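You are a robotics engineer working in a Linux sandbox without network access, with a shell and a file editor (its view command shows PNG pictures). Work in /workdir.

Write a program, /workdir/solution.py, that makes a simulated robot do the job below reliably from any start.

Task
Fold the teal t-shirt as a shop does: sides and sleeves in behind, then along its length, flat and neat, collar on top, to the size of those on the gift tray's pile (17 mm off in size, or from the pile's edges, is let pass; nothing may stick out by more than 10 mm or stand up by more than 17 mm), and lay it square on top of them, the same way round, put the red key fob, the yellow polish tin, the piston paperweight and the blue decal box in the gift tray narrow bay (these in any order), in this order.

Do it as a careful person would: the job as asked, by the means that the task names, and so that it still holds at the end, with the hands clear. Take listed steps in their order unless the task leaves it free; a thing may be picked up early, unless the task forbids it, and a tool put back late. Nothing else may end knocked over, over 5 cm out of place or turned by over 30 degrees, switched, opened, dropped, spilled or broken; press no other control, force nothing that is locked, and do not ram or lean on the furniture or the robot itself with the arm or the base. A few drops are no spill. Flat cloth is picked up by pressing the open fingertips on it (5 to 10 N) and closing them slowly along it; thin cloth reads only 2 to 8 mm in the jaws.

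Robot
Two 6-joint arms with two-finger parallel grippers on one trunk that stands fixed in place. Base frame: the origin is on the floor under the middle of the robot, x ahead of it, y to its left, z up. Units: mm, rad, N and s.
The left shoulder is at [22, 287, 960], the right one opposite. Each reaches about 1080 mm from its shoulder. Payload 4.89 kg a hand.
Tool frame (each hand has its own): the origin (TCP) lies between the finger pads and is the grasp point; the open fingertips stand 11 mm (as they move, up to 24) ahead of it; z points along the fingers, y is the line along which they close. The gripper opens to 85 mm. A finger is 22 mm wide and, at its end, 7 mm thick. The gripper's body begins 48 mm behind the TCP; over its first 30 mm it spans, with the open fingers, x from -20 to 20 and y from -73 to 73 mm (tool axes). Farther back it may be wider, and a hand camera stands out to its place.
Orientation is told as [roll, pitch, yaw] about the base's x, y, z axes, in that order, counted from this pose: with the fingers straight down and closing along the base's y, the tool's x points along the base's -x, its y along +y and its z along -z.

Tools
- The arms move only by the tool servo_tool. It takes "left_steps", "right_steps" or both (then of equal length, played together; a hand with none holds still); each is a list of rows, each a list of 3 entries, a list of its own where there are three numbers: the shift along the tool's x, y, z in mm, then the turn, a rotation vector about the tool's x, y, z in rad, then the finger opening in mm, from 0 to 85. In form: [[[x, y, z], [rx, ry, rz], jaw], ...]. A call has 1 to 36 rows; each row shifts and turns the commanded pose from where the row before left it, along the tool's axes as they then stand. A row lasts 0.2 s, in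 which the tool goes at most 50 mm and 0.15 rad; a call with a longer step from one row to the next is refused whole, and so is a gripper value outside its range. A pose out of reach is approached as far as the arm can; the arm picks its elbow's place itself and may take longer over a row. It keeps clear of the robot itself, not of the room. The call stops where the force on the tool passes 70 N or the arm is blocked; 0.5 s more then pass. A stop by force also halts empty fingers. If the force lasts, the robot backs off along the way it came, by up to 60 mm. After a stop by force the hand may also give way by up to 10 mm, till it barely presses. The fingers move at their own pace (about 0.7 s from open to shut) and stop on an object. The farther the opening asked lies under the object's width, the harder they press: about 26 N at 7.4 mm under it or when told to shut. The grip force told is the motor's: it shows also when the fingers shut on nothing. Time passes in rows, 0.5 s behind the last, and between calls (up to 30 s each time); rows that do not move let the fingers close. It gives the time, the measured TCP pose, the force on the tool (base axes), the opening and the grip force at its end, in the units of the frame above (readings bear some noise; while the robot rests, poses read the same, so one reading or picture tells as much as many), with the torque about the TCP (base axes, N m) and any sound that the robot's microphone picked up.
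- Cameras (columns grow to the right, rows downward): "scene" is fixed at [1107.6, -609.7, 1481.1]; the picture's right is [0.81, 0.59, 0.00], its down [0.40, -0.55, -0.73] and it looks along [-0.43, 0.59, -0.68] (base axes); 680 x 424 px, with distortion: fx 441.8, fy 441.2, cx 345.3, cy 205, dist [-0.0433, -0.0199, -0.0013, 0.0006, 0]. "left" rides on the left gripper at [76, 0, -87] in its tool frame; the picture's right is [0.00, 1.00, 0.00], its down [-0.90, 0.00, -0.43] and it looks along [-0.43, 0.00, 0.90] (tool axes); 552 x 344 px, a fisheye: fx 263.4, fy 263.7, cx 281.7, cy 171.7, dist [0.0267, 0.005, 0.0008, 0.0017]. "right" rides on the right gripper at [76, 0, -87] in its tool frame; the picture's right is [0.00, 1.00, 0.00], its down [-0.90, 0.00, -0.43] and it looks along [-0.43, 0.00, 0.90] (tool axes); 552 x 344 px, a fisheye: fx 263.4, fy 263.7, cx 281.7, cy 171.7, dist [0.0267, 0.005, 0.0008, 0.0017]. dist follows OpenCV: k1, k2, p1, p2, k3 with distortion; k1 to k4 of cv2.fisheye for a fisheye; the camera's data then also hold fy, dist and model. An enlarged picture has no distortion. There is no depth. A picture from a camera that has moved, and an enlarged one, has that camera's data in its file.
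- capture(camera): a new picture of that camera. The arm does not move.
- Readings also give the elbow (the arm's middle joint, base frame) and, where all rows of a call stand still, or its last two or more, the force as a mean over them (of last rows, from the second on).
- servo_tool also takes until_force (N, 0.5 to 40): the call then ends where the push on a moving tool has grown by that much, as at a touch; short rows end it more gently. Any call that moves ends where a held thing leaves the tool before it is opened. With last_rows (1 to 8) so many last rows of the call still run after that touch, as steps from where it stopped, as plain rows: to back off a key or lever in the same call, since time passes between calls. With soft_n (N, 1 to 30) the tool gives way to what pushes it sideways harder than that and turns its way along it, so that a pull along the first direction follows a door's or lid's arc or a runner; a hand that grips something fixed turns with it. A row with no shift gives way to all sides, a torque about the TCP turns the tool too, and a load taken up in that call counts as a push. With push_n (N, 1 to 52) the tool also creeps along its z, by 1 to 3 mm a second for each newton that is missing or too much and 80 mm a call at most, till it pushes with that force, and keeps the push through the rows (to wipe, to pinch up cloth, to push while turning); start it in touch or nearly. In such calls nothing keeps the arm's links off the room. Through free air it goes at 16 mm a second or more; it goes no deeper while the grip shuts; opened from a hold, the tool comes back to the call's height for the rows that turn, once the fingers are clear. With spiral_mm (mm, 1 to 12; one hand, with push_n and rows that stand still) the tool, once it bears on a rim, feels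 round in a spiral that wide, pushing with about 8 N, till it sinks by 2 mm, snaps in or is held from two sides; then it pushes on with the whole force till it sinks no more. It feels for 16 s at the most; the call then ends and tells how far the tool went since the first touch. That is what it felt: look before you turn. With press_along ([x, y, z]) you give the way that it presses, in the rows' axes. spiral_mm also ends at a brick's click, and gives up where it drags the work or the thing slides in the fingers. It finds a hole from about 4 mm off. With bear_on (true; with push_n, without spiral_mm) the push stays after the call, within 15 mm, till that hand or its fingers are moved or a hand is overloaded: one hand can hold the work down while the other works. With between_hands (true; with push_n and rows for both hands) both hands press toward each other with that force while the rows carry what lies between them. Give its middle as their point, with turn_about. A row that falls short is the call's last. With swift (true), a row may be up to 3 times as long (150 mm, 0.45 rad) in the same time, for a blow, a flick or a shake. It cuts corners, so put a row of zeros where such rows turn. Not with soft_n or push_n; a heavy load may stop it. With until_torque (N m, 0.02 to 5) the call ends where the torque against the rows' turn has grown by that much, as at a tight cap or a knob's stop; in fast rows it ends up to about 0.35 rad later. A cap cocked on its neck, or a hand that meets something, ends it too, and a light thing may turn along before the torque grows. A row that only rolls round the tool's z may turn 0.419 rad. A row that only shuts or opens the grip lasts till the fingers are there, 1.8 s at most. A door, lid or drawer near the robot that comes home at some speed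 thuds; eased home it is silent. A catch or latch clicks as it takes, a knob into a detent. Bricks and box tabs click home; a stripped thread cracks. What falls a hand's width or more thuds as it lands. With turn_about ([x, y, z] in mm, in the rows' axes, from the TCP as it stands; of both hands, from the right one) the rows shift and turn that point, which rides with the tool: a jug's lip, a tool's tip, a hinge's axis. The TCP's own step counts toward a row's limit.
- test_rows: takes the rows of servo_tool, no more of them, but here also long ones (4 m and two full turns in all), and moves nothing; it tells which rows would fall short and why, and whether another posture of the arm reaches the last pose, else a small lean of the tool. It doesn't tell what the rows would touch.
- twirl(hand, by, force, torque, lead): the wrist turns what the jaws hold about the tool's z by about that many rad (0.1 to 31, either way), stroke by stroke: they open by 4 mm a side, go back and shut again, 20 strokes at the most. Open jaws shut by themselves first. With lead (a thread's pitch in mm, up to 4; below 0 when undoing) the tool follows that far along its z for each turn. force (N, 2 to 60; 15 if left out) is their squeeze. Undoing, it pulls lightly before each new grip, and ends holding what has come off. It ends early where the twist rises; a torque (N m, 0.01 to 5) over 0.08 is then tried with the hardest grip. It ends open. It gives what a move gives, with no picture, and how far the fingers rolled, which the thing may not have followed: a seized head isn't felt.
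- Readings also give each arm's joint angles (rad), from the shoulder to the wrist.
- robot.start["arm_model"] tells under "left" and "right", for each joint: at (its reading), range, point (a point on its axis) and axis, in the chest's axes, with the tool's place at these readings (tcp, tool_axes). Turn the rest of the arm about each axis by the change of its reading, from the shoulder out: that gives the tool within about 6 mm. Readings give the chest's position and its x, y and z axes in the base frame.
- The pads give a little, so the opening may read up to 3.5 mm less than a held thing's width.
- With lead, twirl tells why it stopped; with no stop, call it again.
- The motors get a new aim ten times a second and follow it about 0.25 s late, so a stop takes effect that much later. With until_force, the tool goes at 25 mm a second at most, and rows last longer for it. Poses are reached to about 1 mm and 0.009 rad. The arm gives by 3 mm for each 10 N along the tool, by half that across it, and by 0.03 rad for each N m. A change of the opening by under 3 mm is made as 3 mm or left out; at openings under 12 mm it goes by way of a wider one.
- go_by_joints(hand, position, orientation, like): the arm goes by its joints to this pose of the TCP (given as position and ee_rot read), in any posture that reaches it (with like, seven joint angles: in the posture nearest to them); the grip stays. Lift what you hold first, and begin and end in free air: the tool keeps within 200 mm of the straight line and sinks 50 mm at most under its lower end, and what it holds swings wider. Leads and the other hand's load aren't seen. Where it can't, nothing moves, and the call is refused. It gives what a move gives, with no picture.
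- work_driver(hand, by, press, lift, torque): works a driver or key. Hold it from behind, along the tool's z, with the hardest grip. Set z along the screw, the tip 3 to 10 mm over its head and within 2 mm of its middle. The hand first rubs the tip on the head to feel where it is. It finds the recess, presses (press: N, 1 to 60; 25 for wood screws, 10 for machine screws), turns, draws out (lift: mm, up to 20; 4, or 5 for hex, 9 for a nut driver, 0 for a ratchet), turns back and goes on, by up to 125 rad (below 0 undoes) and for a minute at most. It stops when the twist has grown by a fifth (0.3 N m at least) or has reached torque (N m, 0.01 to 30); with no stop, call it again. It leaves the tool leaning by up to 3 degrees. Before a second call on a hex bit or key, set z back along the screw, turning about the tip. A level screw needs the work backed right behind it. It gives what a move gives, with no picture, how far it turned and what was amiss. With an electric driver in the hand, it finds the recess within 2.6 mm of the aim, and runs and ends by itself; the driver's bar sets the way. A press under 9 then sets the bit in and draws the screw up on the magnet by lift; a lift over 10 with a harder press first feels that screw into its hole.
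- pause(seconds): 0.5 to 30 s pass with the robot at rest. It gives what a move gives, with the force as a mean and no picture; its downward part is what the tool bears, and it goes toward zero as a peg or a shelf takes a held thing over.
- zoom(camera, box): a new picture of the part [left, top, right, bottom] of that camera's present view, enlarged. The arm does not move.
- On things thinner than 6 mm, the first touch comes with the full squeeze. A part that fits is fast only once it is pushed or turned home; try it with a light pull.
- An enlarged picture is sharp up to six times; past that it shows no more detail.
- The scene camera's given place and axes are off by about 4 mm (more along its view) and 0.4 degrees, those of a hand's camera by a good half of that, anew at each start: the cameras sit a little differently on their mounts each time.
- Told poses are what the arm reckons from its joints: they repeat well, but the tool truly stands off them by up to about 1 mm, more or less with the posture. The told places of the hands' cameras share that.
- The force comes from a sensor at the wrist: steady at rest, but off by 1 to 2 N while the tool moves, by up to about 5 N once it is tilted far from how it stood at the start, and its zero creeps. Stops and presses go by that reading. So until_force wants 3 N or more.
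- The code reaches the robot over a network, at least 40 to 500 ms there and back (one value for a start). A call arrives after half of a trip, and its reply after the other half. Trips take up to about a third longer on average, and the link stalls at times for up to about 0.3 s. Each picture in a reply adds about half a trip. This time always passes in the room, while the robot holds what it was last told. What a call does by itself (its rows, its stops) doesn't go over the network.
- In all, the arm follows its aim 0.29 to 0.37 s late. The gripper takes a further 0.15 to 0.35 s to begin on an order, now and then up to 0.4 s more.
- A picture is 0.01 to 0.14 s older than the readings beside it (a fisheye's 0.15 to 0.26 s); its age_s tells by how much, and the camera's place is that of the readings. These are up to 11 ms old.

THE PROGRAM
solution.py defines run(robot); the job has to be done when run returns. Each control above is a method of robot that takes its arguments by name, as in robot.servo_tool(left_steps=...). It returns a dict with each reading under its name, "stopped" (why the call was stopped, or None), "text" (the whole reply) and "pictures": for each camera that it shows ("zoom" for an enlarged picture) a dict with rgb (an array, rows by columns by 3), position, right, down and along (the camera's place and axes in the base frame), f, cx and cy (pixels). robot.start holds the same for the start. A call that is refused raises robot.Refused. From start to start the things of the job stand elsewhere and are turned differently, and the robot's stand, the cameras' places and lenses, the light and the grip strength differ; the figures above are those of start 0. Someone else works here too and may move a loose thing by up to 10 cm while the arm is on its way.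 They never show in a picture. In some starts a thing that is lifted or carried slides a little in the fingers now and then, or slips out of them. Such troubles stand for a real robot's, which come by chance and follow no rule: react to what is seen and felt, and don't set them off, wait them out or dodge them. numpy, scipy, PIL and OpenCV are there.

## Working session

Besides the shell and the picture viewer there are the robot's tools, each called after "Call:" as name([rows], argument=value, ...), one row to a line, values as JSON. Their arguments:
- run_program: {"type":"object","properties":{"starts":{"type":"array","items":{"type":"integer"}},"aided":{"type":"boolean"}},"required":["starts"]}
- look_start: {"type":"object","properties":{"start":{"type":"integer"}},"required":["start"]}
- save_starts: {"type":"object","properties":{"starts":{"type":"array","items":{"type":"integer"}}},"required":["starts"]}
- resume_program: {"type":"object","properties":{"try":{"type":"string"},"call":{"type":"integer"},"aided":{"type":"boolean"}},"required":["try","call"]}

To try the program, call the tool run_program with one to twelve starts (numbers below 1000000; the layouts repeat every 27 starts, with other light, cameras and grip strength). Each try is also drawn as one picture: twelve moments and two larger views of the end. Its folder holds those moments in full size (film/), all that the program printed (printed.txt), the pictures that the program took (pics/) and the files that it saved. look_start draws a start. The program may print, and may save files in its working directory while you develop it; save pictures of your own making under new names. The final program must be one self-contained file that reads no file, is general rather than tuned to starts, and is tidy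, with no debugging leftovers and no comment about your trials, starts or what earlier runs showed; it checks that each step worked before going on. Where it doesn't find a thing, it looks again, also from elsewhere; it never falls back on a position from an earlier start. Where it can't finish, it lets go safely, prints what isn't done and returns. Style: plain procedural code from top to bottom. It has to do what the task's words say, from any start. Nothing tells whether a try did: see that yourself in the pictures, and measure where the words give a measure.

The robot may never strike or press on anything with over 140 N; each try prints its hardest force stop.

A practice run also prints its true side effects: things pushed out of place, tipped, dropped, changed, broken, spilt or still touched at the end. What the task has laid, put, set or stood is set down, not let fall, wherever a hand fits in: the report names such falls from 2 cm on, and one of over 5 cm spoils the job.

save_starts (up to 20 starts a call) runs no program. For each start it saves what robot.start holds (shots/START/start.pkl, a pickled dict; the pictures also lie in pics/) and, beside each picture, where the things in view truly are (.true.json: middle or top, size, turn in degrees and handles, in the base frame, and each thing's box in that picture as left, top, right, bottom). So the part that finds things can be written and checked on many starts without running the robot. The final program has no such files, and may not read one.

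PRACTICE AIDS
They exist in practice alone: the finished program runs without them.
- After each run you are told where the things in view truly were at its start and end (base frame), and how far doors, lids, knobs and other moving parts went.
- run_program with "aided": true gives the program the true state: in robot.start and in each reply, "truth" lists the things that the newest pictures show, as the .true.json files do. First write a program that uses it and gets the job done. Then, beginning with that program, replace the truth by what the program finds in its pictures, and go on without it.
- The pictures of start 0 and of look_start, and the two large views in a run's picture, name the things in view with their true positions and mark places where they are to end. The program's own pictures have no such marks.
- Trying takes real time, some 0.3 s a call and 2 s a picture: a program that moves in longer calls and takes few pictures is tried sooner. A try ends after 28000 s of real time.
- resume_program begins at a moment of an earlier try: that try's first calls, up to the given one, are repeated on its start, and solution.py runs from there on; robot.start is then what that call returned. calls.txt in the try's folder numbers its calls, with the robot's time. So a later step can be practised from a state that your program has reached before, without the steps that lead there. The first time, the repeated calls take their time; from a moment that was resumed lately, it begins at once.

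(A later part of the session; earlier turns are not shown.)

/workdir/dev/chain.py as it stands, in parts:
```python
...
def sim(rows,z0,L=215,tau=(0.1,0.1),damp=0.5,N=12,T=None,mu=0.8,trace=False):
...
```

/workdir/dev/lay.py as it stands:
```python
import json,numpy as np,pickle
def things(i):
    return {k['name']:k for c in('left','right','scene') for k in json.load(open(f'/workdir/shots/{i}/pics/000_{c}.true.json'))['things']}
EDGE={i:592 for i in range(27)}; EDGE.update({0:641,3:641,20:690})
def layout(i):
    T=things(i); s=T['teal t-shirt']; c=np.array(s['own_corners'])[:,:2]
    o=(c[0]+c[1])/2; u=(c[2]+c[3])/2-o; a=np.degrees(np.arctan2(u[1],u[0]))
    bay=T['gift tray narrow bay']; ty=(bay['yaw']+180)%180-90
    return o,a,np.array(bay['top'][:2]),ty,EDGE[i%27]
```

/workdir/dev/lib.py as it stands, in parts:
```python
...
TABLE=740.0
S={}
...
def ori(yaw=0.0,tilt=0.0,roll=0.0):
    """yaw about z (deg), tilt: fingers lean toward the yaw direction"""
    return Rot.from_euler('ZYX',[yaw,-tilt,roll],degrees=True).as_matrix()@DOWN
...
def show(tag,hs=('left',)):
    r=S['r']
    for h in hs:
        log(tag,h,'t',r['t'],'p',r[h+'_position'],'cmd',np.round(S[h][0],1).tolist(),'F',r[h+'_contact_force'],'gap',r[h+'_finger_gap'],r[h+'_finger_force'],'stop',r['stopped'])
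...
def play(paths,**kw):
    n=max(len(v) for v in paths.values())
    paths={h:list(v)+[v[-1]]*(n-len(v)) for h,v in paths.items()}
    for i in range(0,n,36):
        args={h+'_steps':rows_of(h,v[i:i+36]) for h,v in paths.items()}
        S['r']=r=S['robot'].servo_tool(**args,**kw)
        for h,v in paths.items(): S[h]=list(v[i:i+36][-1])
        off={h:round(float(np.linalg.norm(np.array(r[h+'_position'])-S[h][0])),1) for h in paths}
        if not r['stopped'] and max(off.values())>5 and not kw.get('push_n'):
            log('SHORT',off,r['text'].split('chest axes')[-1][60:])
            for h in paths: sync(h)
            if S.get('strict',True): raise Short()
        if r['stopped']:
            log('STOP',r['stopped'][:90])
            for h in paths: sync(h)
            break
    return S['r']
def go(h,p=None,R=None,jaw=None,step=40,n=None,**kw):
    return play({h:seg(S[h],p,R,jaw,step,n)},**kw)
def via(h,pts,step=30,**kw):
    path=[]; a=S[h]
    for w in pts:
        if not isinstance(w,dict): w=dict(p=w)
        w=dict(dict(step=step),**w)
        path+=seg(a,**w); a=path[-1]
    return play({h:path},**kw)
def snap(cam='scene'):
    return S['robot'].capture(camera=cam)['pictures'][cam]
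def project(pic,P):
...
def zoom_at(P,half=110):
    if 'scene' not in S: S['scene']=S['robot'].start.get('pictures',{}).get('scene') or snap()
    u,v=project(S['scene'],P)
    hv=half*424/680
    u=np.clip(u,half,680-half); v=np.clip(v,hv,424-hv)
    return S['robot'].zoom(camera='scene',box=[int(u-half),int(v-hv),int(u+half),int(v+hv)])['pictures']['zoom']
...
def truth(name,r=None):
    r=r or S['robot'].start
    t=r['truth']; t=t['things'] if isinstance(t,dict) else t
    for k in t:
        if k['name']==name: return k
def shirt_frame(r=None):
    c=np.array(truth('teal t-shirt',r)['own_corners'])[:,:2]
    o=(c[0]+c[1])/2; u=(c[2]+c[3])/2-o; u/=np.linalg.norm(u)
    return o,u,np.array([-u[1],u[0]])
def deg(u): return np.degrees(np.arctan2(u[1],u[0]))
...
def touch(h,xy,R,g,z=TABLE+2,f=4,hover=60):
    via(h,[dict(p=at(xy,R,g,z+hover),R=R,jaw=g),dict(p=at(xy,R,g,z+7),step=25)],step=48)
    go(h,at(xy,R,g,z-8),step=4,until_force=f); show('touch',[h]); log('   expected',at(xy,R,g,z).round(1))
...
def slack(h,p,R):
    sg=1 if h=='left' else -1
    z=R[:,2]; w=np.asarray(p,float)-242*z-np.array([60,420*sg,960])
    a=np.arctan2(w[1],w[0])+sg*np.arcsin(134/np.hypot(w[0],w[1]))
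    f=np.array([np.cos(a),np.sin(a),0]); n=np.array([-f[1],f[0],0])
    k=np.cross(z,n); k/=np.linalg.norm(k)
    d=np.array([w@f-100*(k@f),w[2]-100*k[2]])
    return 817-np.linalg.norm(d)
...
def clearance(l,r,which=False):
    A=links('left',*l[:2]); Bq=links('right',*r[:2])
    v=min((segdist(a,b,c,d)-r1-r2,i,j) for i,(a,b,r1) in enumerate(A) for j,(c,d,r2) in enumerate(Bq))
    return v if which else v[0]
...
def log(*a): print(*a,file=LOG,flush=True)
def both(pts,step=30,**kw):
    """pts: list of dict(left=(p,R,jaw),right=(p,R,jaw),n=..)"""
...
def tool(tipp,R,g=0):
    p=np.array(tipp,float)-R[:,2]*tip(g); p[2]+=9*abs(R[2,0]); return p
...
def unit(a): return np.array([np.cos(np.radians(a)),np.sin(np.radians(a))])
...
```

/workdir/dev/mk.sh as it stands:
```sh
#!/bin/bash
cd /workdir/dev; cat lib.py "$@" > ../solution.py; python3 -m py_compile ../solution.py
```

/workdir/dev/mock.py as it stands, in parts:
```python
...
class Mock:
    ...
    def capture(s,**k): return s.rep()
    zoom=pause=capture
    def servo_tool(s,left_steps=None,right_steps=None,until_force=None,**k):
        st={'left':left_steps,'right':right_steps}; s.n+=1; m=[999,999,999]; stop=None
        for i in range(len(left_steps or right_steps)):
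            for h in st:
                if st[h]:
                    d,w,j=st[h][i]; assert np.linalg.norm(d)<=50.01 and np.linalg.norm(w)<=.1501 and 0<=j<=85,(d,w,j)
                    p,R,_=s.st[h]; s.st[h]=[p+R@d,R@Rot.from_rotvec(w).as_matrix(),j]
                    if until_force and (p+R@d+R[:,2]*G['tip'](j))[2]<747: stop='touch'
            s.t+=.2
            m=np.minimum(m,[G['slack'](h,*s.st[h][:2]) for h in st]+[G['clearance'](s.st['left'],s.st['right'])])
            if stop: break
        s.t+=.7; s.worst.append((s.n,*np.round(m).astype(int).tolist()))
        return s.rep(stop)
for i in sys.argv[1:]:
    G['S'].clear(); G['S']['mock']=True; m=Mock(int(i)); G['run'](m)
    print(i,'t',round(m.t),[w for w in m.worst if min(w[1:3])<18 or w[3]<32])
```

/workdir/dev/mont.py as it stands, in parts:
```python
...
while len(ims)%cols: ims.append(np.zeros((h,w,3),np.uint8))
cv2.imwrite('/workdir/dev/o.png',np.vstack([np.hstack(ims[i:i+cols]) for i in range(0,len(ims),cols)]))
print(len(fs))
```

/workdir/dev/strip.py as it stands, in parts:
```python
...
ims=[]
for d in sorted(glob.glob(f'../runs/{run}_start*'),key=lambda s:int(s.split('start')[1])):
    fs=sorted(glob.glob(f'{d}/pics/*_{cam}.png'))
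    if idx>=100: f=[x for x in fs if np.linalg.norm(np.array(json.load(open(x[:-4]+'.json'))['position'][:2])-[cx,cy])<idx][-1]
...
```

```bash
cd /workdir/dev; cat > t8.py <<'E'
from chain import *
import sys
rng=np.random.default_rng(0)
TA=((0.05,0.05),(0.1,0.1),(0.2,0.03))
def score(C,z0):
    C=np.array(C); xm=np.maximum(np.cumsum(C[...,0],1).max(1),0); out=[]
    for tau in TA:
        X,first,_=sim(C,z0,tau=tau); out.append(X[:,-1,0]-xm)
    return np.array(out).T
for f in (70,100):
  for back in (0,1):
    C=[];K=[]
    for a,b,c,d,x1,x2,z0 in itertools.product((0,15),(0,25,50),(40,70,100),(60,),(0,-25,25),(0,-40,-70),(235,)):
        rest=z0-a-b-c-45
        C.append([[-f*.7*back,0]]*2+[[f,0],[f,-a],[x1,-b],[x2,-c],[-30,-rest]]); K.append((a,b,c,x1,x2))
    C=np.array(C); xm=np.cumsum(C[:,2:,0],1).max(1)+C[:,:2,0].sum(1)
    out=np.array([sim(C,235,tau=t)[0][:,-1,0]-xm for t in TA]).T
    for i in np.argsort(-out.min(1))[:4]: print(f,back,K[i],out[i].round())
E
time python3 t8.py
```

```text
70 0 (0, 0, 100, 0, 0) [95. 72. 53.]
70 0 (15, 0, 100, 0, -40) [83. 68. 51.]
70 0 (15, 0, 100, 0, 0) [103.  72.  51.]
70 0 (0, 25, 100, 0, -70) [58. 61. 49.]
70 1 (15, 25, 100, 0, 0) [137. 109.  87.]
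70 1 (15, 0, 100, 0, 0) [123. 103.  85.]
70 1 (0, 25, 100, 0, 0) [125. 105.  81.]
70 1 (15, 25, 100, 0, -40) [99. 92. 81.]
100 0 (15, 25, 100, 0, 0) [131.  98.  79.]
100 0 (0, 25, 100, 0, 0) [123. 100.  76.]
100 0 (15, 0, 100, 0, 0) [120.  98.  76.]
100 0 (0, 50, 100, 0, -40) [108.  92.  73.]
100 1 (0, 50, 100, 0, 0) [149. 130. 112.]
100 1 (15, 25, 100, 0, 0) [144. 126. 110.]
100 1 (15, 25, 100, 25, 0) [145. 124. 105.]
100 1 (0, 50, 100, 25, 0) [149. 127. 104.]
real	0m20.953s
user	0m20.762s
sys	0m0.018s
```

```bash
cd /workdir/dev; cat > nth.py <<'E'
import sys,glob,subprocess
# nth.py run cam idxlist cols width [starts]
run,cam,idx,cols,w=sys.argv[1:6]; st=sys.argv[6:]
import cv2,numpy as np
w=int(w); cols=int(cols); h=int(w*424/680); ims=[]
ds=sorted(glob.glob(f'../runs/{run}_start*'),key=lambda s:int(s.split('start')[1]))
if st: ds=[f'../runs/{run}_start{s}' for s in st]
for d in ds:
    fs=sorted(glob.glob(f'{d}/pics/*_{cam}.png'))
    for i in map(int,idx.split(',')):
        o=np.zeros((h,w,3),np.uint8)
        if -len(fs)<=i<len(fs):
            im=cv2.imread(fs[i]); s=min(w/im.shape[1],h/im.shape[0]); im=cv2.resize(im,None,fx=s,fy=s,interpolation=cv2.INTER_AREA if s<1 else cv2.INTER_CUBIC)
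            im=(255*(im/255.)**0.8).astype(np.uint8); o[:min(h,im.shape[0]),:min(w,im.shape[1])]=im[:h,:w]
            cv2.putText(o,d.split('start')[1]+':'+fs[i].split('/')[-1][:3],(4,16),0,.55,(0,0,255),2)
        ims.append(o)
while len(ims)%cols: ims.append(0*ims[0])
cv2.imwrite('/workdir/dev/o.png',np.vstack([np.hstack(ims[i:i+cols]) for i in range(0,len(ims),cols)]))
E
python3 nth.py 012 zoom 1 3 560 0 2 5 6 13 14 15 20 8
```

```text
(no output)
```

View /workdir/dev/o.png

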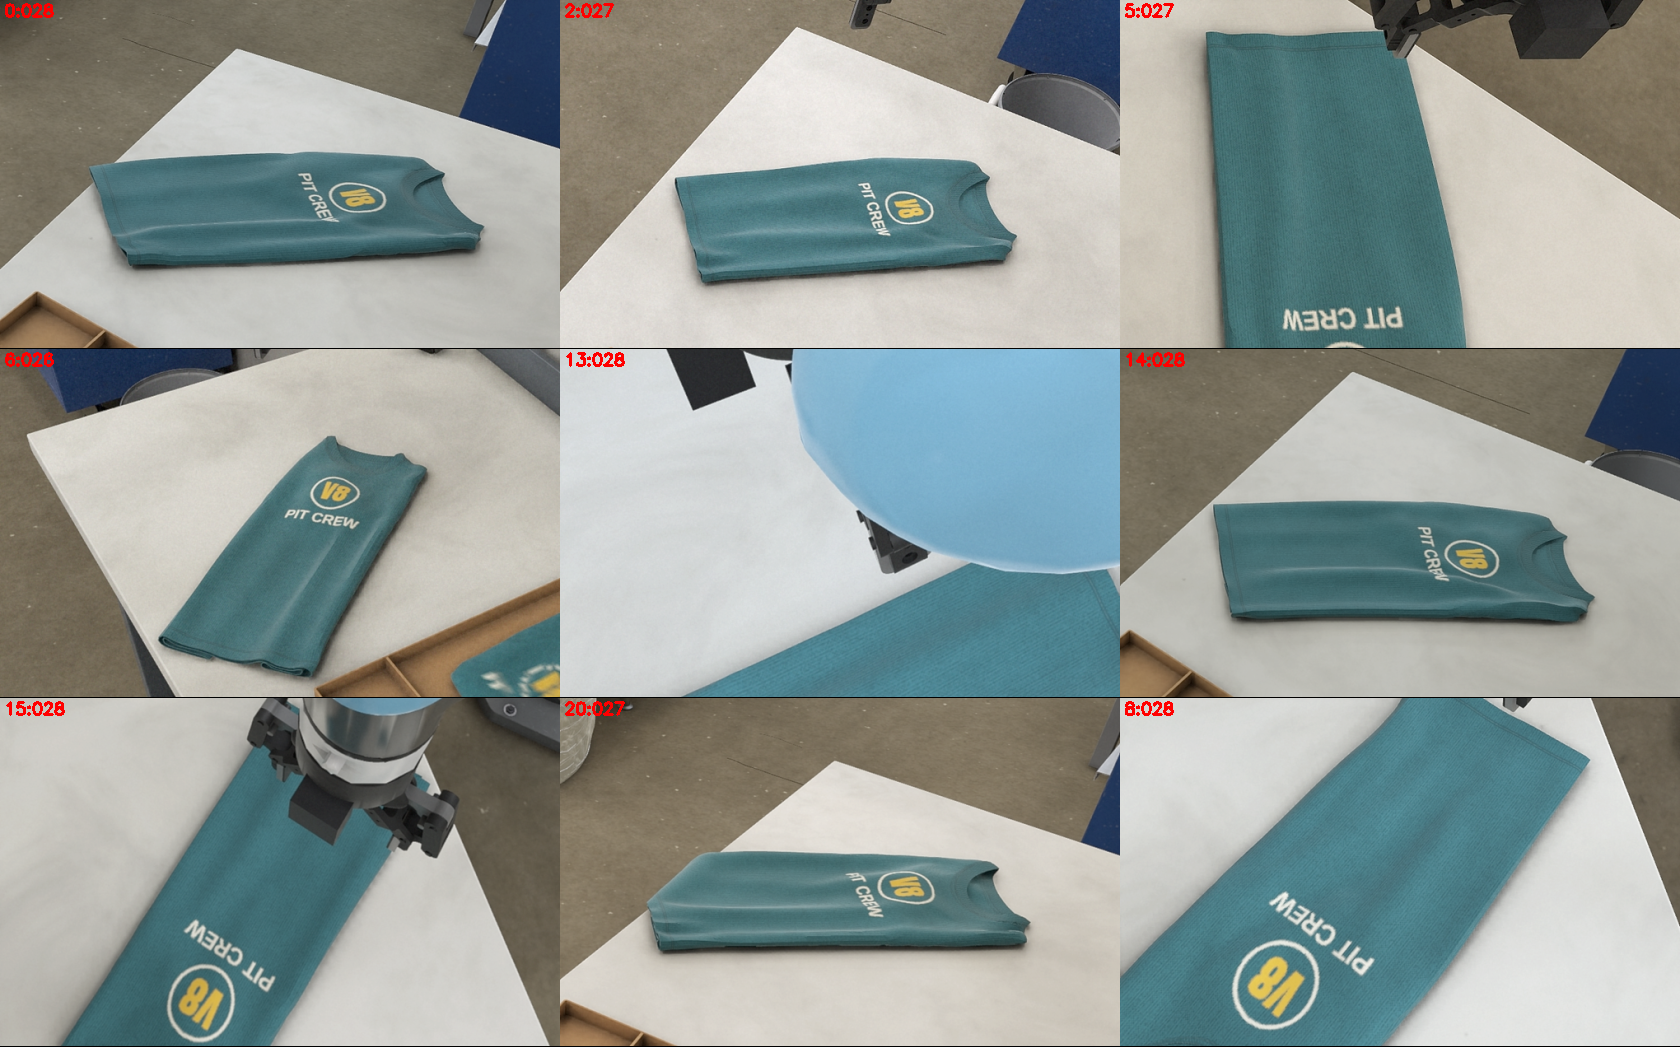

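```bash
cd /workdir/dev; cat > t7.py <<'E'
import sys; sys.argv=['x','20']
from t6 import *
def v3(xy,z=0): return np.array([xy[0],xy[1],z],float)
H={'left':204,'right':176}
def poses(b,A,TL,TR,rl,rr,D=379):
    e=unit(b); n=unit(b+90); out=[]
    for f,dx,r in [(lambda h:(-180,365),-70,(rl*.5,rr*.5)),(lambda h:(-80,H[h]+72),-10,(rl,rr)),(lambda h:(0,H[h]),0,(rl,rr)),(lambda h:(54-H[h],54),0,(10,20)),(lambda h:(-H[h]-15,10),0,(18,18)),(lambda h:(-H[h]-30,60),-20,(18,18))]:
        w=[]
        for h,T,ro,d in (('left',TL,r[0],D),('right',TR,r[1],0)):
            s,z=f(h); R=Rot.from_rotvec(v3(e)*np.radians(ro)).as_matrix()@ori(b,T)
            w.append((tool(v3(A+n*s+e*(dx+d),740+z),R),R))
        out.append(w)
    return out
def marg(P): return np.array([[slack('left',*l),slack('right',*r),clearance(l,r)] for l,r in P])
def RR(h,b,pitch,V): return Rot.from_euler('ZY',[b,-pitch],degrees=True).as_matrix()@ori(-90 if h=='left' else 90,V)
for E,ytray in [(592,30),(592,120),(592,201),(641,106),(690,70)]:
    print(E,ytray)
    for b in (5,10,15,20,25):
      res=[]
      for rl,rr in ((0,20),(0,35),(-15,35),(-30,35)):
        for dy in (0,40):
          A=np.array([min(E+15,640),ytray+15+215*np.cos(np.radians(b))+dy])
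          v=marg(poses(b,A,38,42,rl,rr))
          M=A-unit(b+90)*125+unit(b)*191
          for d in range(0,300,10):
              R=RR('right',b,0,30); q=M-unit(b)*d-unit(b+90)*55
              if slack('right',tool(v3(q,742),R,50),R)>18 and slack('right',tool(v3(q,800),R,50),R)>12: break
          res.append((round((v-[15,15,35]).min()),b,rl,rr,dy,A.round().tolist(),v.min(0).round().tolist(),v.argmin(0).tolist(),'drag',d,'Mx-E',round((M-unit(b)*d)[0]-E)))
      print('   ',max(res))
E
python3 t7.py
```

```text
592 30
    (19, 5, 0, 35, 40, [607.0, 299.0], [34.0, 188.0, 61.0], [4, 2, 4], 'drag', 0, 'Mx-E', 216)
    (9, 10, 0, 35, 40, [607.0, 297.0], [24.0, 195.0, 77.0], [4, 2, 4], 'drag', 0, 'Mx-E', 225)
    (0, 15, 0, 35, 40, [607.0, 293.0], [15.0, 201.0, 97.0], [4, 2, 4], 'drag', 30, 'Mx-E', 203)
    (-8, 20, 0, 35, 40, [607.0, 287.0], [7.0, 207.0, 116.0], [4, 2, 4], 'drag', 60, 'Mx-E', 181)
    (-14, 25, 0, 35, 40, [607.0, 280.0], [1.0, 213.0, 118.0], [4, 2, 4], 'drag', 80, 'Mx-E', 168)
592 120
    (22, 5, 0, 35, 0, [607.0, 349.0], [54.0, 145.0, 57.0], [4, 2, 4], 'drag', 0, 'Mx-E', 216)
    (27, 10, 0, 35, 40, [607.0, 387.0], [55.0, 118.0, 62.0], [4, 2, 4], 'drag', 50, 'Mx-E', 176)
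    (28, 15, 0, 35, 40, [607.0, 383.0], [43.0, 125.0, 73.0], [4, 2, 4], 'drag', 80, 'Mx-E', 155)
    (18, 20, 0, 35, 40, [607.0, 377.0], [33.0, 133.0, 90.0], [4, 2, 4], 'drag', 110, 'Mx-E', 134)
    (9, 25, 0, 35, 40, [607.0, 370.0], [24.0, 140.0, 111.0], [4, 2, 4], 'drag', 130, 'Mx-E', 123)
592 201
    (5, 5, -30, 35, 0, [607.0, 430.0], [80.0, 74.0, 40.0], [4, 2, 0], 'drag', 50, 'Mx-E', 166)
    (23, 10, -15, 35, 0, [607.0, 428.0], [66.0, 82.0, 58.0], [4, 2, 4], 'drag', 80, 'Mx-E', 146)
    (30, 15, 0, 35, 0, [607.0, 424.0], [53.0, 90.0, 65.0], [4, 2, 4], 'drag', 110, 'Mx-E', 126)
    (31, 20, 0, 35, 40, [607.0, 458.0], [49.0, 63.0, 66.0], [4, 2, 4], 'drag', 160, 'Mx-E', 87)
    (23, 25, 0, 35, 40, [607.0, 451.0], [38.0, 71.0, 82.0], [4, 2, 4], 'drag', 190, 'Mx-E', 69)
641 106
    (-3, 5, 0, 35, 0, [640.0, 335.0], [18.0, 139.0, 32.0], [4, 2, 4], 'drag', 20, 'Mx-E', 180)
    (4, 10, 0, 35, 40, [640.0, 373.0], [19.0, 112.0, 39.0], [4, 2, 4], 'drag', 80, 'Mx-E', 130)
    (-8, 15, 0, 35, 40, [640.0, 369.0], [7.0, 119.0, 58.0], [4, 2, 4], 'drag', 100, 'Mx-E', 119)
    (-18, 20, 0, 35, 40, [640.0, 363.0], [-3.0, 125.0, 84.0], [4, 2, 4], 'drag', 130, 'Mx-E', 99)
    (-26, 25, 0, 35, 40, [640.0, 356.0], [-11.0, 131.0, 114.0], [4, 2, 4], 'drag', 150, 'Mx-E', 89)
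690 70
    (-4, 5, 0, 35, 40, [640.0, 339.0], [19.0, 135.0, 31.0], [4, 2, 4], 'drag', 20, 'Mx-E', 131)
    (-8, 10, 0, 35, 40, [640.0, 337.0], [7.0, 142.0, 49.0], [4, 2, 4], 'drag', 50, 'Mx-E', 111)
    (-18, 15, 0, 35, 40, [640.0, 333.0], [-3.0, 149.0, 76.0], [4, 2, 4], 'drag', 80, 'Mx-E', 90)
    (-27, 20, 0, 35, 40, [640.0, 327.0], [-12.0, 155.0, 104.0], [4, 2, 3], 'drag', 110, 'Mx-E', 69)
    (-35, 25, 0, 35, 40, [640.0, 320.0], [-20.0, 160.0, 116.0], [4, 2, 4], 'drag', 130, 'Mx-E', 58)
```

```bash
cd /workdir/dev; cat > t9.py <<'E'
from lay import *
import os,sys; os.chdir('/tmp')
exec(open('/workdir/dev/lib.py').read())
def v3(xy,z=0): return np.array([xy[0],xy[1],z],float)
def RR(h,b,pitch,V): return Rot.from_euler('ZY',[b,-pitch],degrees=True).as_matrix()@ori(-90 if h=='left' else 90,V)
for i in range(27):
    o,a,B,ty,E=layout(i); pc=B+198*unit(ty); out=[]
    for pitch,z in ((55,235),(70,235),(80,235),(55,50),(45,15)):
        p=130
        while True:
            w=[(v3(pc+unit(ty)*p+unit(ty+90)*55*s,765+z)-24*RR(h,ty,pitch,28)[:,2],RR(h,ty,pitch,28)) for h,s in(('left',1),('right',-1))]
            if min(slack('left',*w[0]),slack('right',*w[1]))>10: break
            p-=2
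        out.append(p)
    print(i,pc.round(),out,round(clearance(*w)),end=' | ' if i%2==0 else '\n')
E
python3 t9.py
```

```text
0 [940. -59.] [110, 120, 114, 110, 98] 74 | 1 [ 889. -106.] [130, 130, 130, 130, 130] 74
2 [ 941. -106.] [96, 106, 102, 96, 84] 74 | 3 [1005. -106.] [34, 44, 38, 34, 22] 74
4 [961. -47.] [96, 106, 100, 96, 84] 74 | 5 [ 896. -101.] [130, 130, 130, 130, 130] 74
6 [961.  61.] [102, 112, 106, 102, 90] 74 | 7 [939. -51.] [128, 130, 130, 128, 116] 74
8 [889.  -1.] [130, 130, 130, 130, 130] 74 | 9 [950. -77.] [106, 116, 112, 106, 94] 74
10 [ 921. -160.] [96, 106, 100, 96, 84] 74 | 11 [950. -34.] [130, 130, 130, 130, 120] 74
12 [ 938. -106.] [118, 126, 120, 116, 104] 74 | 13 [ 966. -163.] [38, 48, 42, 38, 26] 74
14 [893. -37.] [130, 130, 130, 130, 130] 74 | 15 [937. -48.] [116, 126, 120, 116, 104] 74
16 [899. -39.] [130, 130, 130, 130, 130] 74 | 17 [974. -53.] [92, 102, 96, 92, 80] 74
18 [910. -94.] [130, 130, 130, 130, 130] 74 | 19 [868. -82.] [130, 130, 130, 130, 130] 74
20 [992. -43.] [90, 100, 94, 90, 78] 74 | 21 [917. -53.] [130, 130, 130, 130, 130] 74
22 [939. -72.] [104, 114, 108, 104, 92] 74 | 23 [889.  13.] [130, 130, 130, 130, 130] 74
24 [872. -52.] [130, 130, 130, 130, 130] 74 | 25 [946. -39.] [120, 130, 126, 120, 108] 74
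26 [872. -48.] [130, 130, 130, 130, 130] 74 | 
```

```bash
cd /workdir/dev; cat > e7.py <<'E'
import os
from scipy import ndimage as ndi
HS=('left','right'); UP=np.array([0,0,1.]); SG={'left':1,'right':-1}
def on(o,a,u,v): return o+unit(a)*u+unit(a+90)*v
def v3(xy,z=0): return np.array([xy[0],xy[1],z],float)
GR={'left':(404,-99),'right':(24,-88)}; T={'left':38,'right':42}
def skew(): return np.degrees(np.arctan2(GR['left'][1]-GR['right'][1],GR['left'][0]-GR['right'][0]))
def grips(o,a,g=40,z=2): return {h:(tool(v3(on(o,a,*GR[h]),TABLE+z),ori(a+skew(),T[h]),g),ori(a+skew(),T[h])) for h in HS}
def margin(w): return min(slack('left',*w['left'][:2])-15,slack('right',*w['right'][:2])-15,clearance(w['left'],w['right'])-35)
def plan_drag(o,a,E,B,ty):
    P=on(o,a,70,-70); path=[]
    for k in range(70):
        if min(margin(grips(o,a)),margin(grips(o,a,z=60)))>15: break
        room=min((on(o,a,u,v)-B)@unit(ty+90)-140 for u,v in((0,-167),(340,-258)))
        d=np.array([np.clip(E+26-on(o,a,*GR['right'])[0],-4,0),-4 if room>25 else 0])
        if np.abs(d).max()<1: break
        r=P-on(o,a,240,0); a+=np.degrees((r[0]*d[1]-r[1]*d[0])/(165**2+r@r)); P=P+d; o=on(P,a,-70,70); path.append((P,a))
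    return path,o,a
def pinch(W,g,z0=2,hover=60,deeper=0.7,out=0):
    both([{h:(W[h][0]+UP*hover-W[h][1][:,2]*out,W[h][1],g) for h in HS},dict({h:(W[h][0]+UP*(z0+5),) for h in HS},step=25)],step=48)
    for h in HS:
        go(h,W[h][0]-UP*8,step=4,until_force=4); log('touch',h,S['r'][h+'_position'],round(S['r'][h+'_position'][2]-W[h][0][2],1))
    play({h:[[S[h][0]-UP*deeper,S[h][1],g],[S[h][0]-UP*deeper,S[h][1],0]] for h in HS}); show('shut',HS)
def top_view(pic,z,c,b,hu,hv):
    U,V=np.meshgrid(np.arange(-hu,hu+1.),np.arange(-hv,hv+1.),indexing='ij')
    P=v3(c,z)+U[...,None]*v3(unit(b))+V[...,None]*v3(unit(b+90)); uv=project(pic,P).astype(np.float32)
    return cv2.remap(pic['rgb'],uv[...,0],uv[...,1],cv2.INTER_LINEAR)
def teal(im):
    r,g,b=np.moveaxis(im.astype(float),-1,0)
    return (np.minimum(g,b)-r>0.22*np.maximum(g,b)+4)&(g>0.66*b)
def see_strip(M,b):
    pic=snap('left')
    if S.get('mock'): return M,b
    m=teal(top_view(pic,752,M,b,300,150)); lab,_=ndi.label(ndi.binary_opening(m,iterations=2)); m=ndi.binary_fill_holes(lab==np.bincount(lab[lab>0]).argmax())
    us=np.arange(-40,181,10); lo=np.array([np.argmax(m[u+300]) for u in us])-150.5; hi=150.5-np.array([np.argmax(m[u+300,::-1]) for u in us])
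    k,c=np.polyfit(us,(lo+hi)/2,1); mid=int(150+c+k*220)
    top=np.mean([np.nonzero(q.any(1))[0].max()-300 for q in(m[:,:mid],m[:,mid:])])
    w=lambda u:int(m[u+300].sum())
    log('seen: c',round(c,1),'k',round(np.degrees(k),1),'top',top,'widths',[w(int(top)-451+u) for u in(40,100,160,215,270,330,380,410)])
    u=top-236
    return on(M,b,u,c+k*u),b+np.degrees(k)
def main(robot):
    k=S.get('mock') or int(os.getcwd().split('start')[-1]); log('start',k); o,u,v=shirt_frame(); a=deg(u)
    bay=truth('gift tray narrow bay'); B=np.array(bay['top'][:2]); ty=(bay['yaw']+180)%180-90
    E={0:641,3:641,20:690}.get(k%27,592)
    #   HL  HR drag2 | g2 VG  f back pstop
    HL,HR,drag2,g2,VG,f,back,pcap={
        1:(204,176,0, 50,55,0,0,130),
        5:(204,176,1, 40,62,0,0,130),
        14:(212,176,1, 60,55,0,0,130),
        2:(204,176,1, 50,55,50,0,80),
        6:(204,176,0, 50,62,50,1,60),
        7:(212,180,1, 50,55,70,0,60),
        8:(196,176,0, 40,55,70,1,30),
        13:(204,176,0, 50,55,70,1,60),
        11:(204,170,1, 50,48,100,0,30),
        3:(204,176,1, 50,62,100,1,30),
        20:(204,176,0, 50,55,50,1,80),
        27:(196,176,1, 50,55,70,1,60),
        }[k]
    g=40; H={'left':HL,'right':HR}
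    LOOK=dict(left=([720,380,1080],ori(0,0),85),right=([740,-110,1040],ori(0,0),85),step=48)
    both([LOOK]); snap('left'); snap('right'); go('right',[690,-340,980],step=48); snap('right')
    path,o2,a2=plan_drag(o,a,E,B,ty); log('drag',len(path),'pred',o2.round(),round(a2,1))
    h='left'
    if len(path)>2:
        touch(h,on(o,a,70,-70),ori(a,0),85); z=S[h][0][2]
        play({h:[[v3(P,z),ori(b,0),85] for P,b in path[::-1][::3][::-1]]})
        via(h,[S[h][0]+[0,0,40],dict(p=LOOK['left'][0],R=ori(0,0),step=48)])
        snap('left'); o,a=o2,a2
    both([dict(left=(v3(on(o,a,300,-60),950),ori(a,38),g),right=([560,-50,950],ori(a,42),g),step=48)])
    pinch(grips(o,a,g=g),g)
    ytray=(B-47*unit(ty)+140*unit(ty+90))[1]
    D=np.linalg.norm(np.subtract(GR['left'],GR['right']))+1; b=10.0; e=unit(b); n=unit(b+90); A=np.array([min(E+15,630),max(375,ytray+230)])
    def pose(sl,zl,sr,zr,dx=0,rl=0,rr=0,**kw):
        q=v3(A+n*sr+e*dx,TABLE+zr); d=v3(n*(sl-sr),zl-zr); d+=v3(e)*np.sqrt(D*D-d@d); w={}
        for h,P,r in(('left',q+d,rl),('right',q,rr)):
            R=Rot.from_rotvec(d/D*np.radians(r)).as_matrix()@ori(deg(d),T[h]+np.degrees(np.arcsin(d[2]/D))); w[h]=(tool(P,R),R)
        return dict(w,**kw)
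    both([dict({h:(S[h][0]+[-5,10,50],) for h in HS},step=17),pose(-140,220,-140,220,-60,0,10),pose(-180,365,-180,365,-70,-5,18),pose(-180,365,-180,365,-70,-5,18,n=3)]); show('hang',HS)
    both([pose(-175,345,-175,345,-50,-5,20,n=2),pose(-80,HL+66,-80,HR+78,-10,-10,33,step=18),pose(0,HL,0,HR,0,-10,33,step=18),
          pose(-20,HL-18,-20,HR-18,0,-8,33,n=2),pose(54-HL,54,54-HR,54,0,8,22,step=15),pose(15-HL,15,15-HR,15,0,14,18,step=15),pose(-15-HL,10,-15-HR,10,0,14,18,step=10)]); show('down',HS)
    bs=b-np.degrees((HL-HR)/D)-skew(); M=on(A+n*(-37-HR),bs,215-24,90)
    def RR(h,b,pitch): return Rot.from_euler('ZY',[b,-pitch],degrees=True).as_matrix()@ori(-90*SG[h],28)
    def cross(M,b): return {h:(tool(v3(on(M,b,0,VG*SG[h]),TABLE+2),RR(h,b,0),g2),RR(h,b,0)) for h in HS}
    d=0
    while slack('right',cross(M-unit(bs)*d,bs)['right'][0]+UP*50,RR('right',bs,0))<16: d+=5
    log('pull',d,'Mx-E',round((M-unit(bs)*d)[0]-E))
    if drag2 and d: both([dict({h:(S[h][0]-v3(unit(bs))*d-v3(n)*5,) for h in HS},step=14)]); M=M-unit(bs)*d; d=0
    N=v3(n); sr=np.sin(np.radians(16))
    both([dict({h:(S[h][0]-N*11+UP*13*sr,None,26) for h in HS},n=1),dict({h:(None,None,26) for h in HS},n=2),dict({h:(S[h][0]-N*16-v3(e)*20+UP*60,) for h in HS},n=3),
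          dict(left=(v3(on(M,bs,0,0),1060),ori(bs,0),85),right=([560,-200,1000],ori(0,0),85),step=48)])
    M,bs=see_strip(M,bs); h='left'
    if d:
        touch(h,on(M,bs,-60,0),ori(bs,0),85,z=748); go(h,S[h][0]-v3(unit(bs))*d,step=14); M=M-unit(bs)*d
        via(h,[S[h][0]+[0,0,40],dict(p=v3(M,1060),step=48)]); M,bs=see_strip(M,bs)
    log('strip',truth('teal t-shirt',S['r']))
    zoom_at(v3(M,750),120)
    def tp(c,z,b,pitch,**kw): return dict({h:(v3(on(c,b,0,(VG+.5)*SG[h]),z)-RR(h,b,pitch)[:,2]*24,RR(h,b,pitch)) for h in HS},**kw)
    both([dict(left=(v3(on(M,bs,-40,130),930),RR('left',bs,0),g2),right=(v3(on(M,bs,-80,-170),930),RR('right',bs,0),g2),step=48)])
    pinch(cross(M,bs),g2,z0=14,hover=45)
    pc=B+198*unit(ty); pu=unit(ty); Z=765
    both([tp(M-[2,2],790,bs,3,step=14),tp(M-[15,15],880,bs,15,step=20),tp(M-[40,40],1010,bs,30,step=25),dict(n=2)]); show('up',HS); zoom_at(v3(M,900),120)
    at_=lambda p,z,pitch,**kw: tp(pc+pu*p,Z+z,ty,pitch,**kw)
    p0=pcap
    while min(slack(h,*at_(p0,z,60)[h]) for h in HS for z in(235,100))<12: p0-=2
    log('p0',p0)
    if f:
        ps=p0-2*f+1.4*f*back
        both([at_(ps,240,60,step=32),dict(n=6)]); zoom_at(v3(pc,880),120)
        way=[(ps-.7*f,240),(ps-1.4*f,240)]*back+[(p0-f,240),(p0,232),(p0,207),(p0,107),(p0-30,55)]
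        both([at_(p,z,60,n=1) for p,z in way],swift=True); zoom_at(v3(pc,780),90)
    else:
        both([at_(p0,240,60,step=32),dict(n=4)]); zoom_at(v3(pc,880),120)
        both([at_(p0,222,60,n=2),at_(p0-110,112,57,step=16),at_(p0-165,55,54,step=16)]); zoom_at(v3(pc,780),90)
    both([at_(-70,30,52,step=14),at_(-91,18,50,step=10)]); show('laid',HS); zoom_at(v3(pc,780),90)
    upf=v3(pu)*np.cos(np.radians(50))+UP*np.sin(np.radians(50)); q={h:S[h][0]+upf*9 for h in HS}
    both([dict({h:(q[h],None,30) for h in HS},n=1),dict(n=2),dict({h:(q[h]-v3(pu)*35+UP*20,) for h in HS},n=4),dict({h:(q[h]-v3(pu)*80+UP*150,) for h in HS},step=40),
          dict(left=([600,400,1000],ori(-30,10),85),right=(v3(pc-pu*150,960),ori(ty,10),85),step=48)])
    r=robot.capture(camera='right'); log('final',truth('teal t-shirt',r),'pile',pc.round(),ty)
    go('right',[560,-350,1000],step=48); zoom_at(v3(pc,780),70)
E
sed -i "s/G\['S'\]\['mock'\]=True/G['S']['mock']=int(i)/; s/def servo_tool(s,left_steps=None,right_steps=None,until_force=None,\*\*k):/def servo_tool(s,left_steps=None,right_steps=None,until_force=None,swift=False,**k):/; s/np.linalg.norm(d)<=50.01 and/np.linalg.norm(d)<=(150 if swift else 50.01) and/" mock.py
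sed -i "s/            log('STOP',r\['stopped'\]\[:90\])/            if 'as much as was asked' not in r['stopped']: log('STOP',r['stopped'][:140])/" lib.py
./mk.sh e7.py; python3 mock.py 1 5 14 2 6 7 8 13 11 3 20 27; grep -E "^(drag|p0|start|pull)" /tmp/log.txt | cut -c1-50 | paste - - - -
```

```text
1 t 78 [(21, 226, 17, 72)]
5 t 71 []
14 t 72 [(12, 101, 68, 26)]
2 t 70 [(12, 101, 28, 23), (18, 226, 17, 72)]
6 t 78 [(12, 112, 71, 27), (21, 256, 17, 86)]
7 t 70 [(12, 101, 82, 27)]
8 t 78 [(12, 101, 22, 23)]
13 t 77 [(8, 92, 171, 29), (21, 226, 17, 72), (27, 13, 145, 76)]
11 t 62 [(8, 101, 24, 22)]
3 t 72 [(8, 57, 102, -1), (9, 56, 102, 10), (10, 56, 101, 14), (11, 56, 101, 21), (12, 59, 98, 12)]
20 t 79 []
27 t 71 [(8, 64, 141, 14), (9, 63, 141, 25), (10, 63, 139, 29), (12, 66, 138, 24)]
start 1	drag 27 pred [587. 292.] 4.6	pull 40 Mx-E 190	p0 130
start 5	drag 12 pred [584. 310.] 6.9	pull 40 Mx-E 190	p0 130
start 14	drag 13 pred [603. 402.] -5.2	pull 40 Mx-E 192	p0 130
start 2	drag 9 pred [618. 436.] -6.8	pull 40 Mx-E 190	p0 80
start 6	drag 20 pred [581. 427.] 8.9	pull 75 Mx-E 155	p0 60
start 7	drag 15 pred [602. 387.] -4.8	pull 40 Mx-E 192	p0 60
start 8	drag 14 pred [605. 449.] -6.8	pull 45 Mx-E 183	p0 30
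start 13	drag 12 pred [602. 289.] -5.0	pull 40 Mx-E 190	p0 42
start 11	drag 1 pred [610. 444.] -2.9	pull 45 Mx-E 186	p0 30
start 3	drag 20 pred [652. 336.] -6.0	pull 60 Mx-E 144	p0 30
start 20	drag 37 pred [668. 280.] 16.6	pull 65 Mx-E 90	p0 80
start 27	drag 23 pred [633. 316.] 6.9	pull 65 Mx-E 137	p0 60
```

```bash
cd /workdir/dev; python3 - <<'E'
s=open('e7.py').read()
s=s.replace("P=on(o,a,70,-70); path=[]","P=on(o,a,*PR); path=[]").replace("o=on(P,a,-70,70)","o=on(P,a,-PR[0],-PR[1])").replace("touch(h,on(o,a,70,-70)","touch(h,on(o,a,*PR)").replace("room>25","room>12").replace("def skew()","PR=(50,-20)\ndef skew()")
s=s.replace("margin(grips(o,a,z=60)))>15","margin(grips(o,a,z=60)))>20").replace("pose(-140,220,-140,220,-60,0,10),pose(-180,365,-180,365,-70,-5,18),pose(-180,365,-180,365,-70,-5,18,n=3)","pose(-140,220,-140,220,-60,-5,22),pose(-180,365,-180,365,-70,-5,22),pose(-180,365,-180,365,-70,-5,22,n=3)").replace("345,-50,-5,20","345,-50,-5,24")
open('e7.py','w').write(s)
E
./mk.sh e7.py; python3 mock.py 1 5 14 2 6 7 8 13 11 3 20 27; grep -E "^(drag|p0|start|pull)" /tmp/log.txt | cut -c1-50 | paste - - - -
```

```text
1 t 78 [(21, 226, 17, 72)]
5 t 71 []
14 t 72 []
2 t 71 [(18, 226, 17, 72)]
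6 t 79 [(21, 256, 17, 86)]
7 t 70 []
8 t 78 []
13 t 77 [(21, 226, 17, 72), (27, 13, 145, 75)]
11 t 70 []
3 t 72 []
20 t 80 []
27 t 72 []
start 1	drag 28 pred [583. 289.] 8.0	pull 40 Mx-E 190	p0 130
start 5	drag 13 pred [581. 306.] 8.9	pull 40 Mx-E 190	p0 130
start 14	drag 23 pred [581. 313.] 9.3	pull 40 Mx-E 192	p0 130
start 2	drag 33 pred [579. 325.] 10.7	pull 40 Mx-E 190	p0 80
start 6	drag 28 pred [571. 392.] 16.6	pull 75 Mx-E 155	p0 60
start 7	drag 21 pred [582. 307.] 8.5	pull 40 Mx-E 192	p0 60
start 8	drag 22 pred [583. 360.] 7.8	pull 45 Mx-E 183	p0 30
start 13	drag 23 pred [585. 223.] 6.5	pull 40 Mx-E 190	p0 42
start 11	drag 23 pred [578. 343.] 11.5	pull 45 Mx-E 186	p0 30
start 3	drag 28 pred [628. 238.] 10.5	pull 60 Mx-E 144	p0 30
start 20	drag 46 pred [658. 245.] 24.7	pull 65 Mx-E 90	p0 80
start 27	drag 31 pred [623. 282.] 14.0	pull 65 Mx-E 137	p0 60
```

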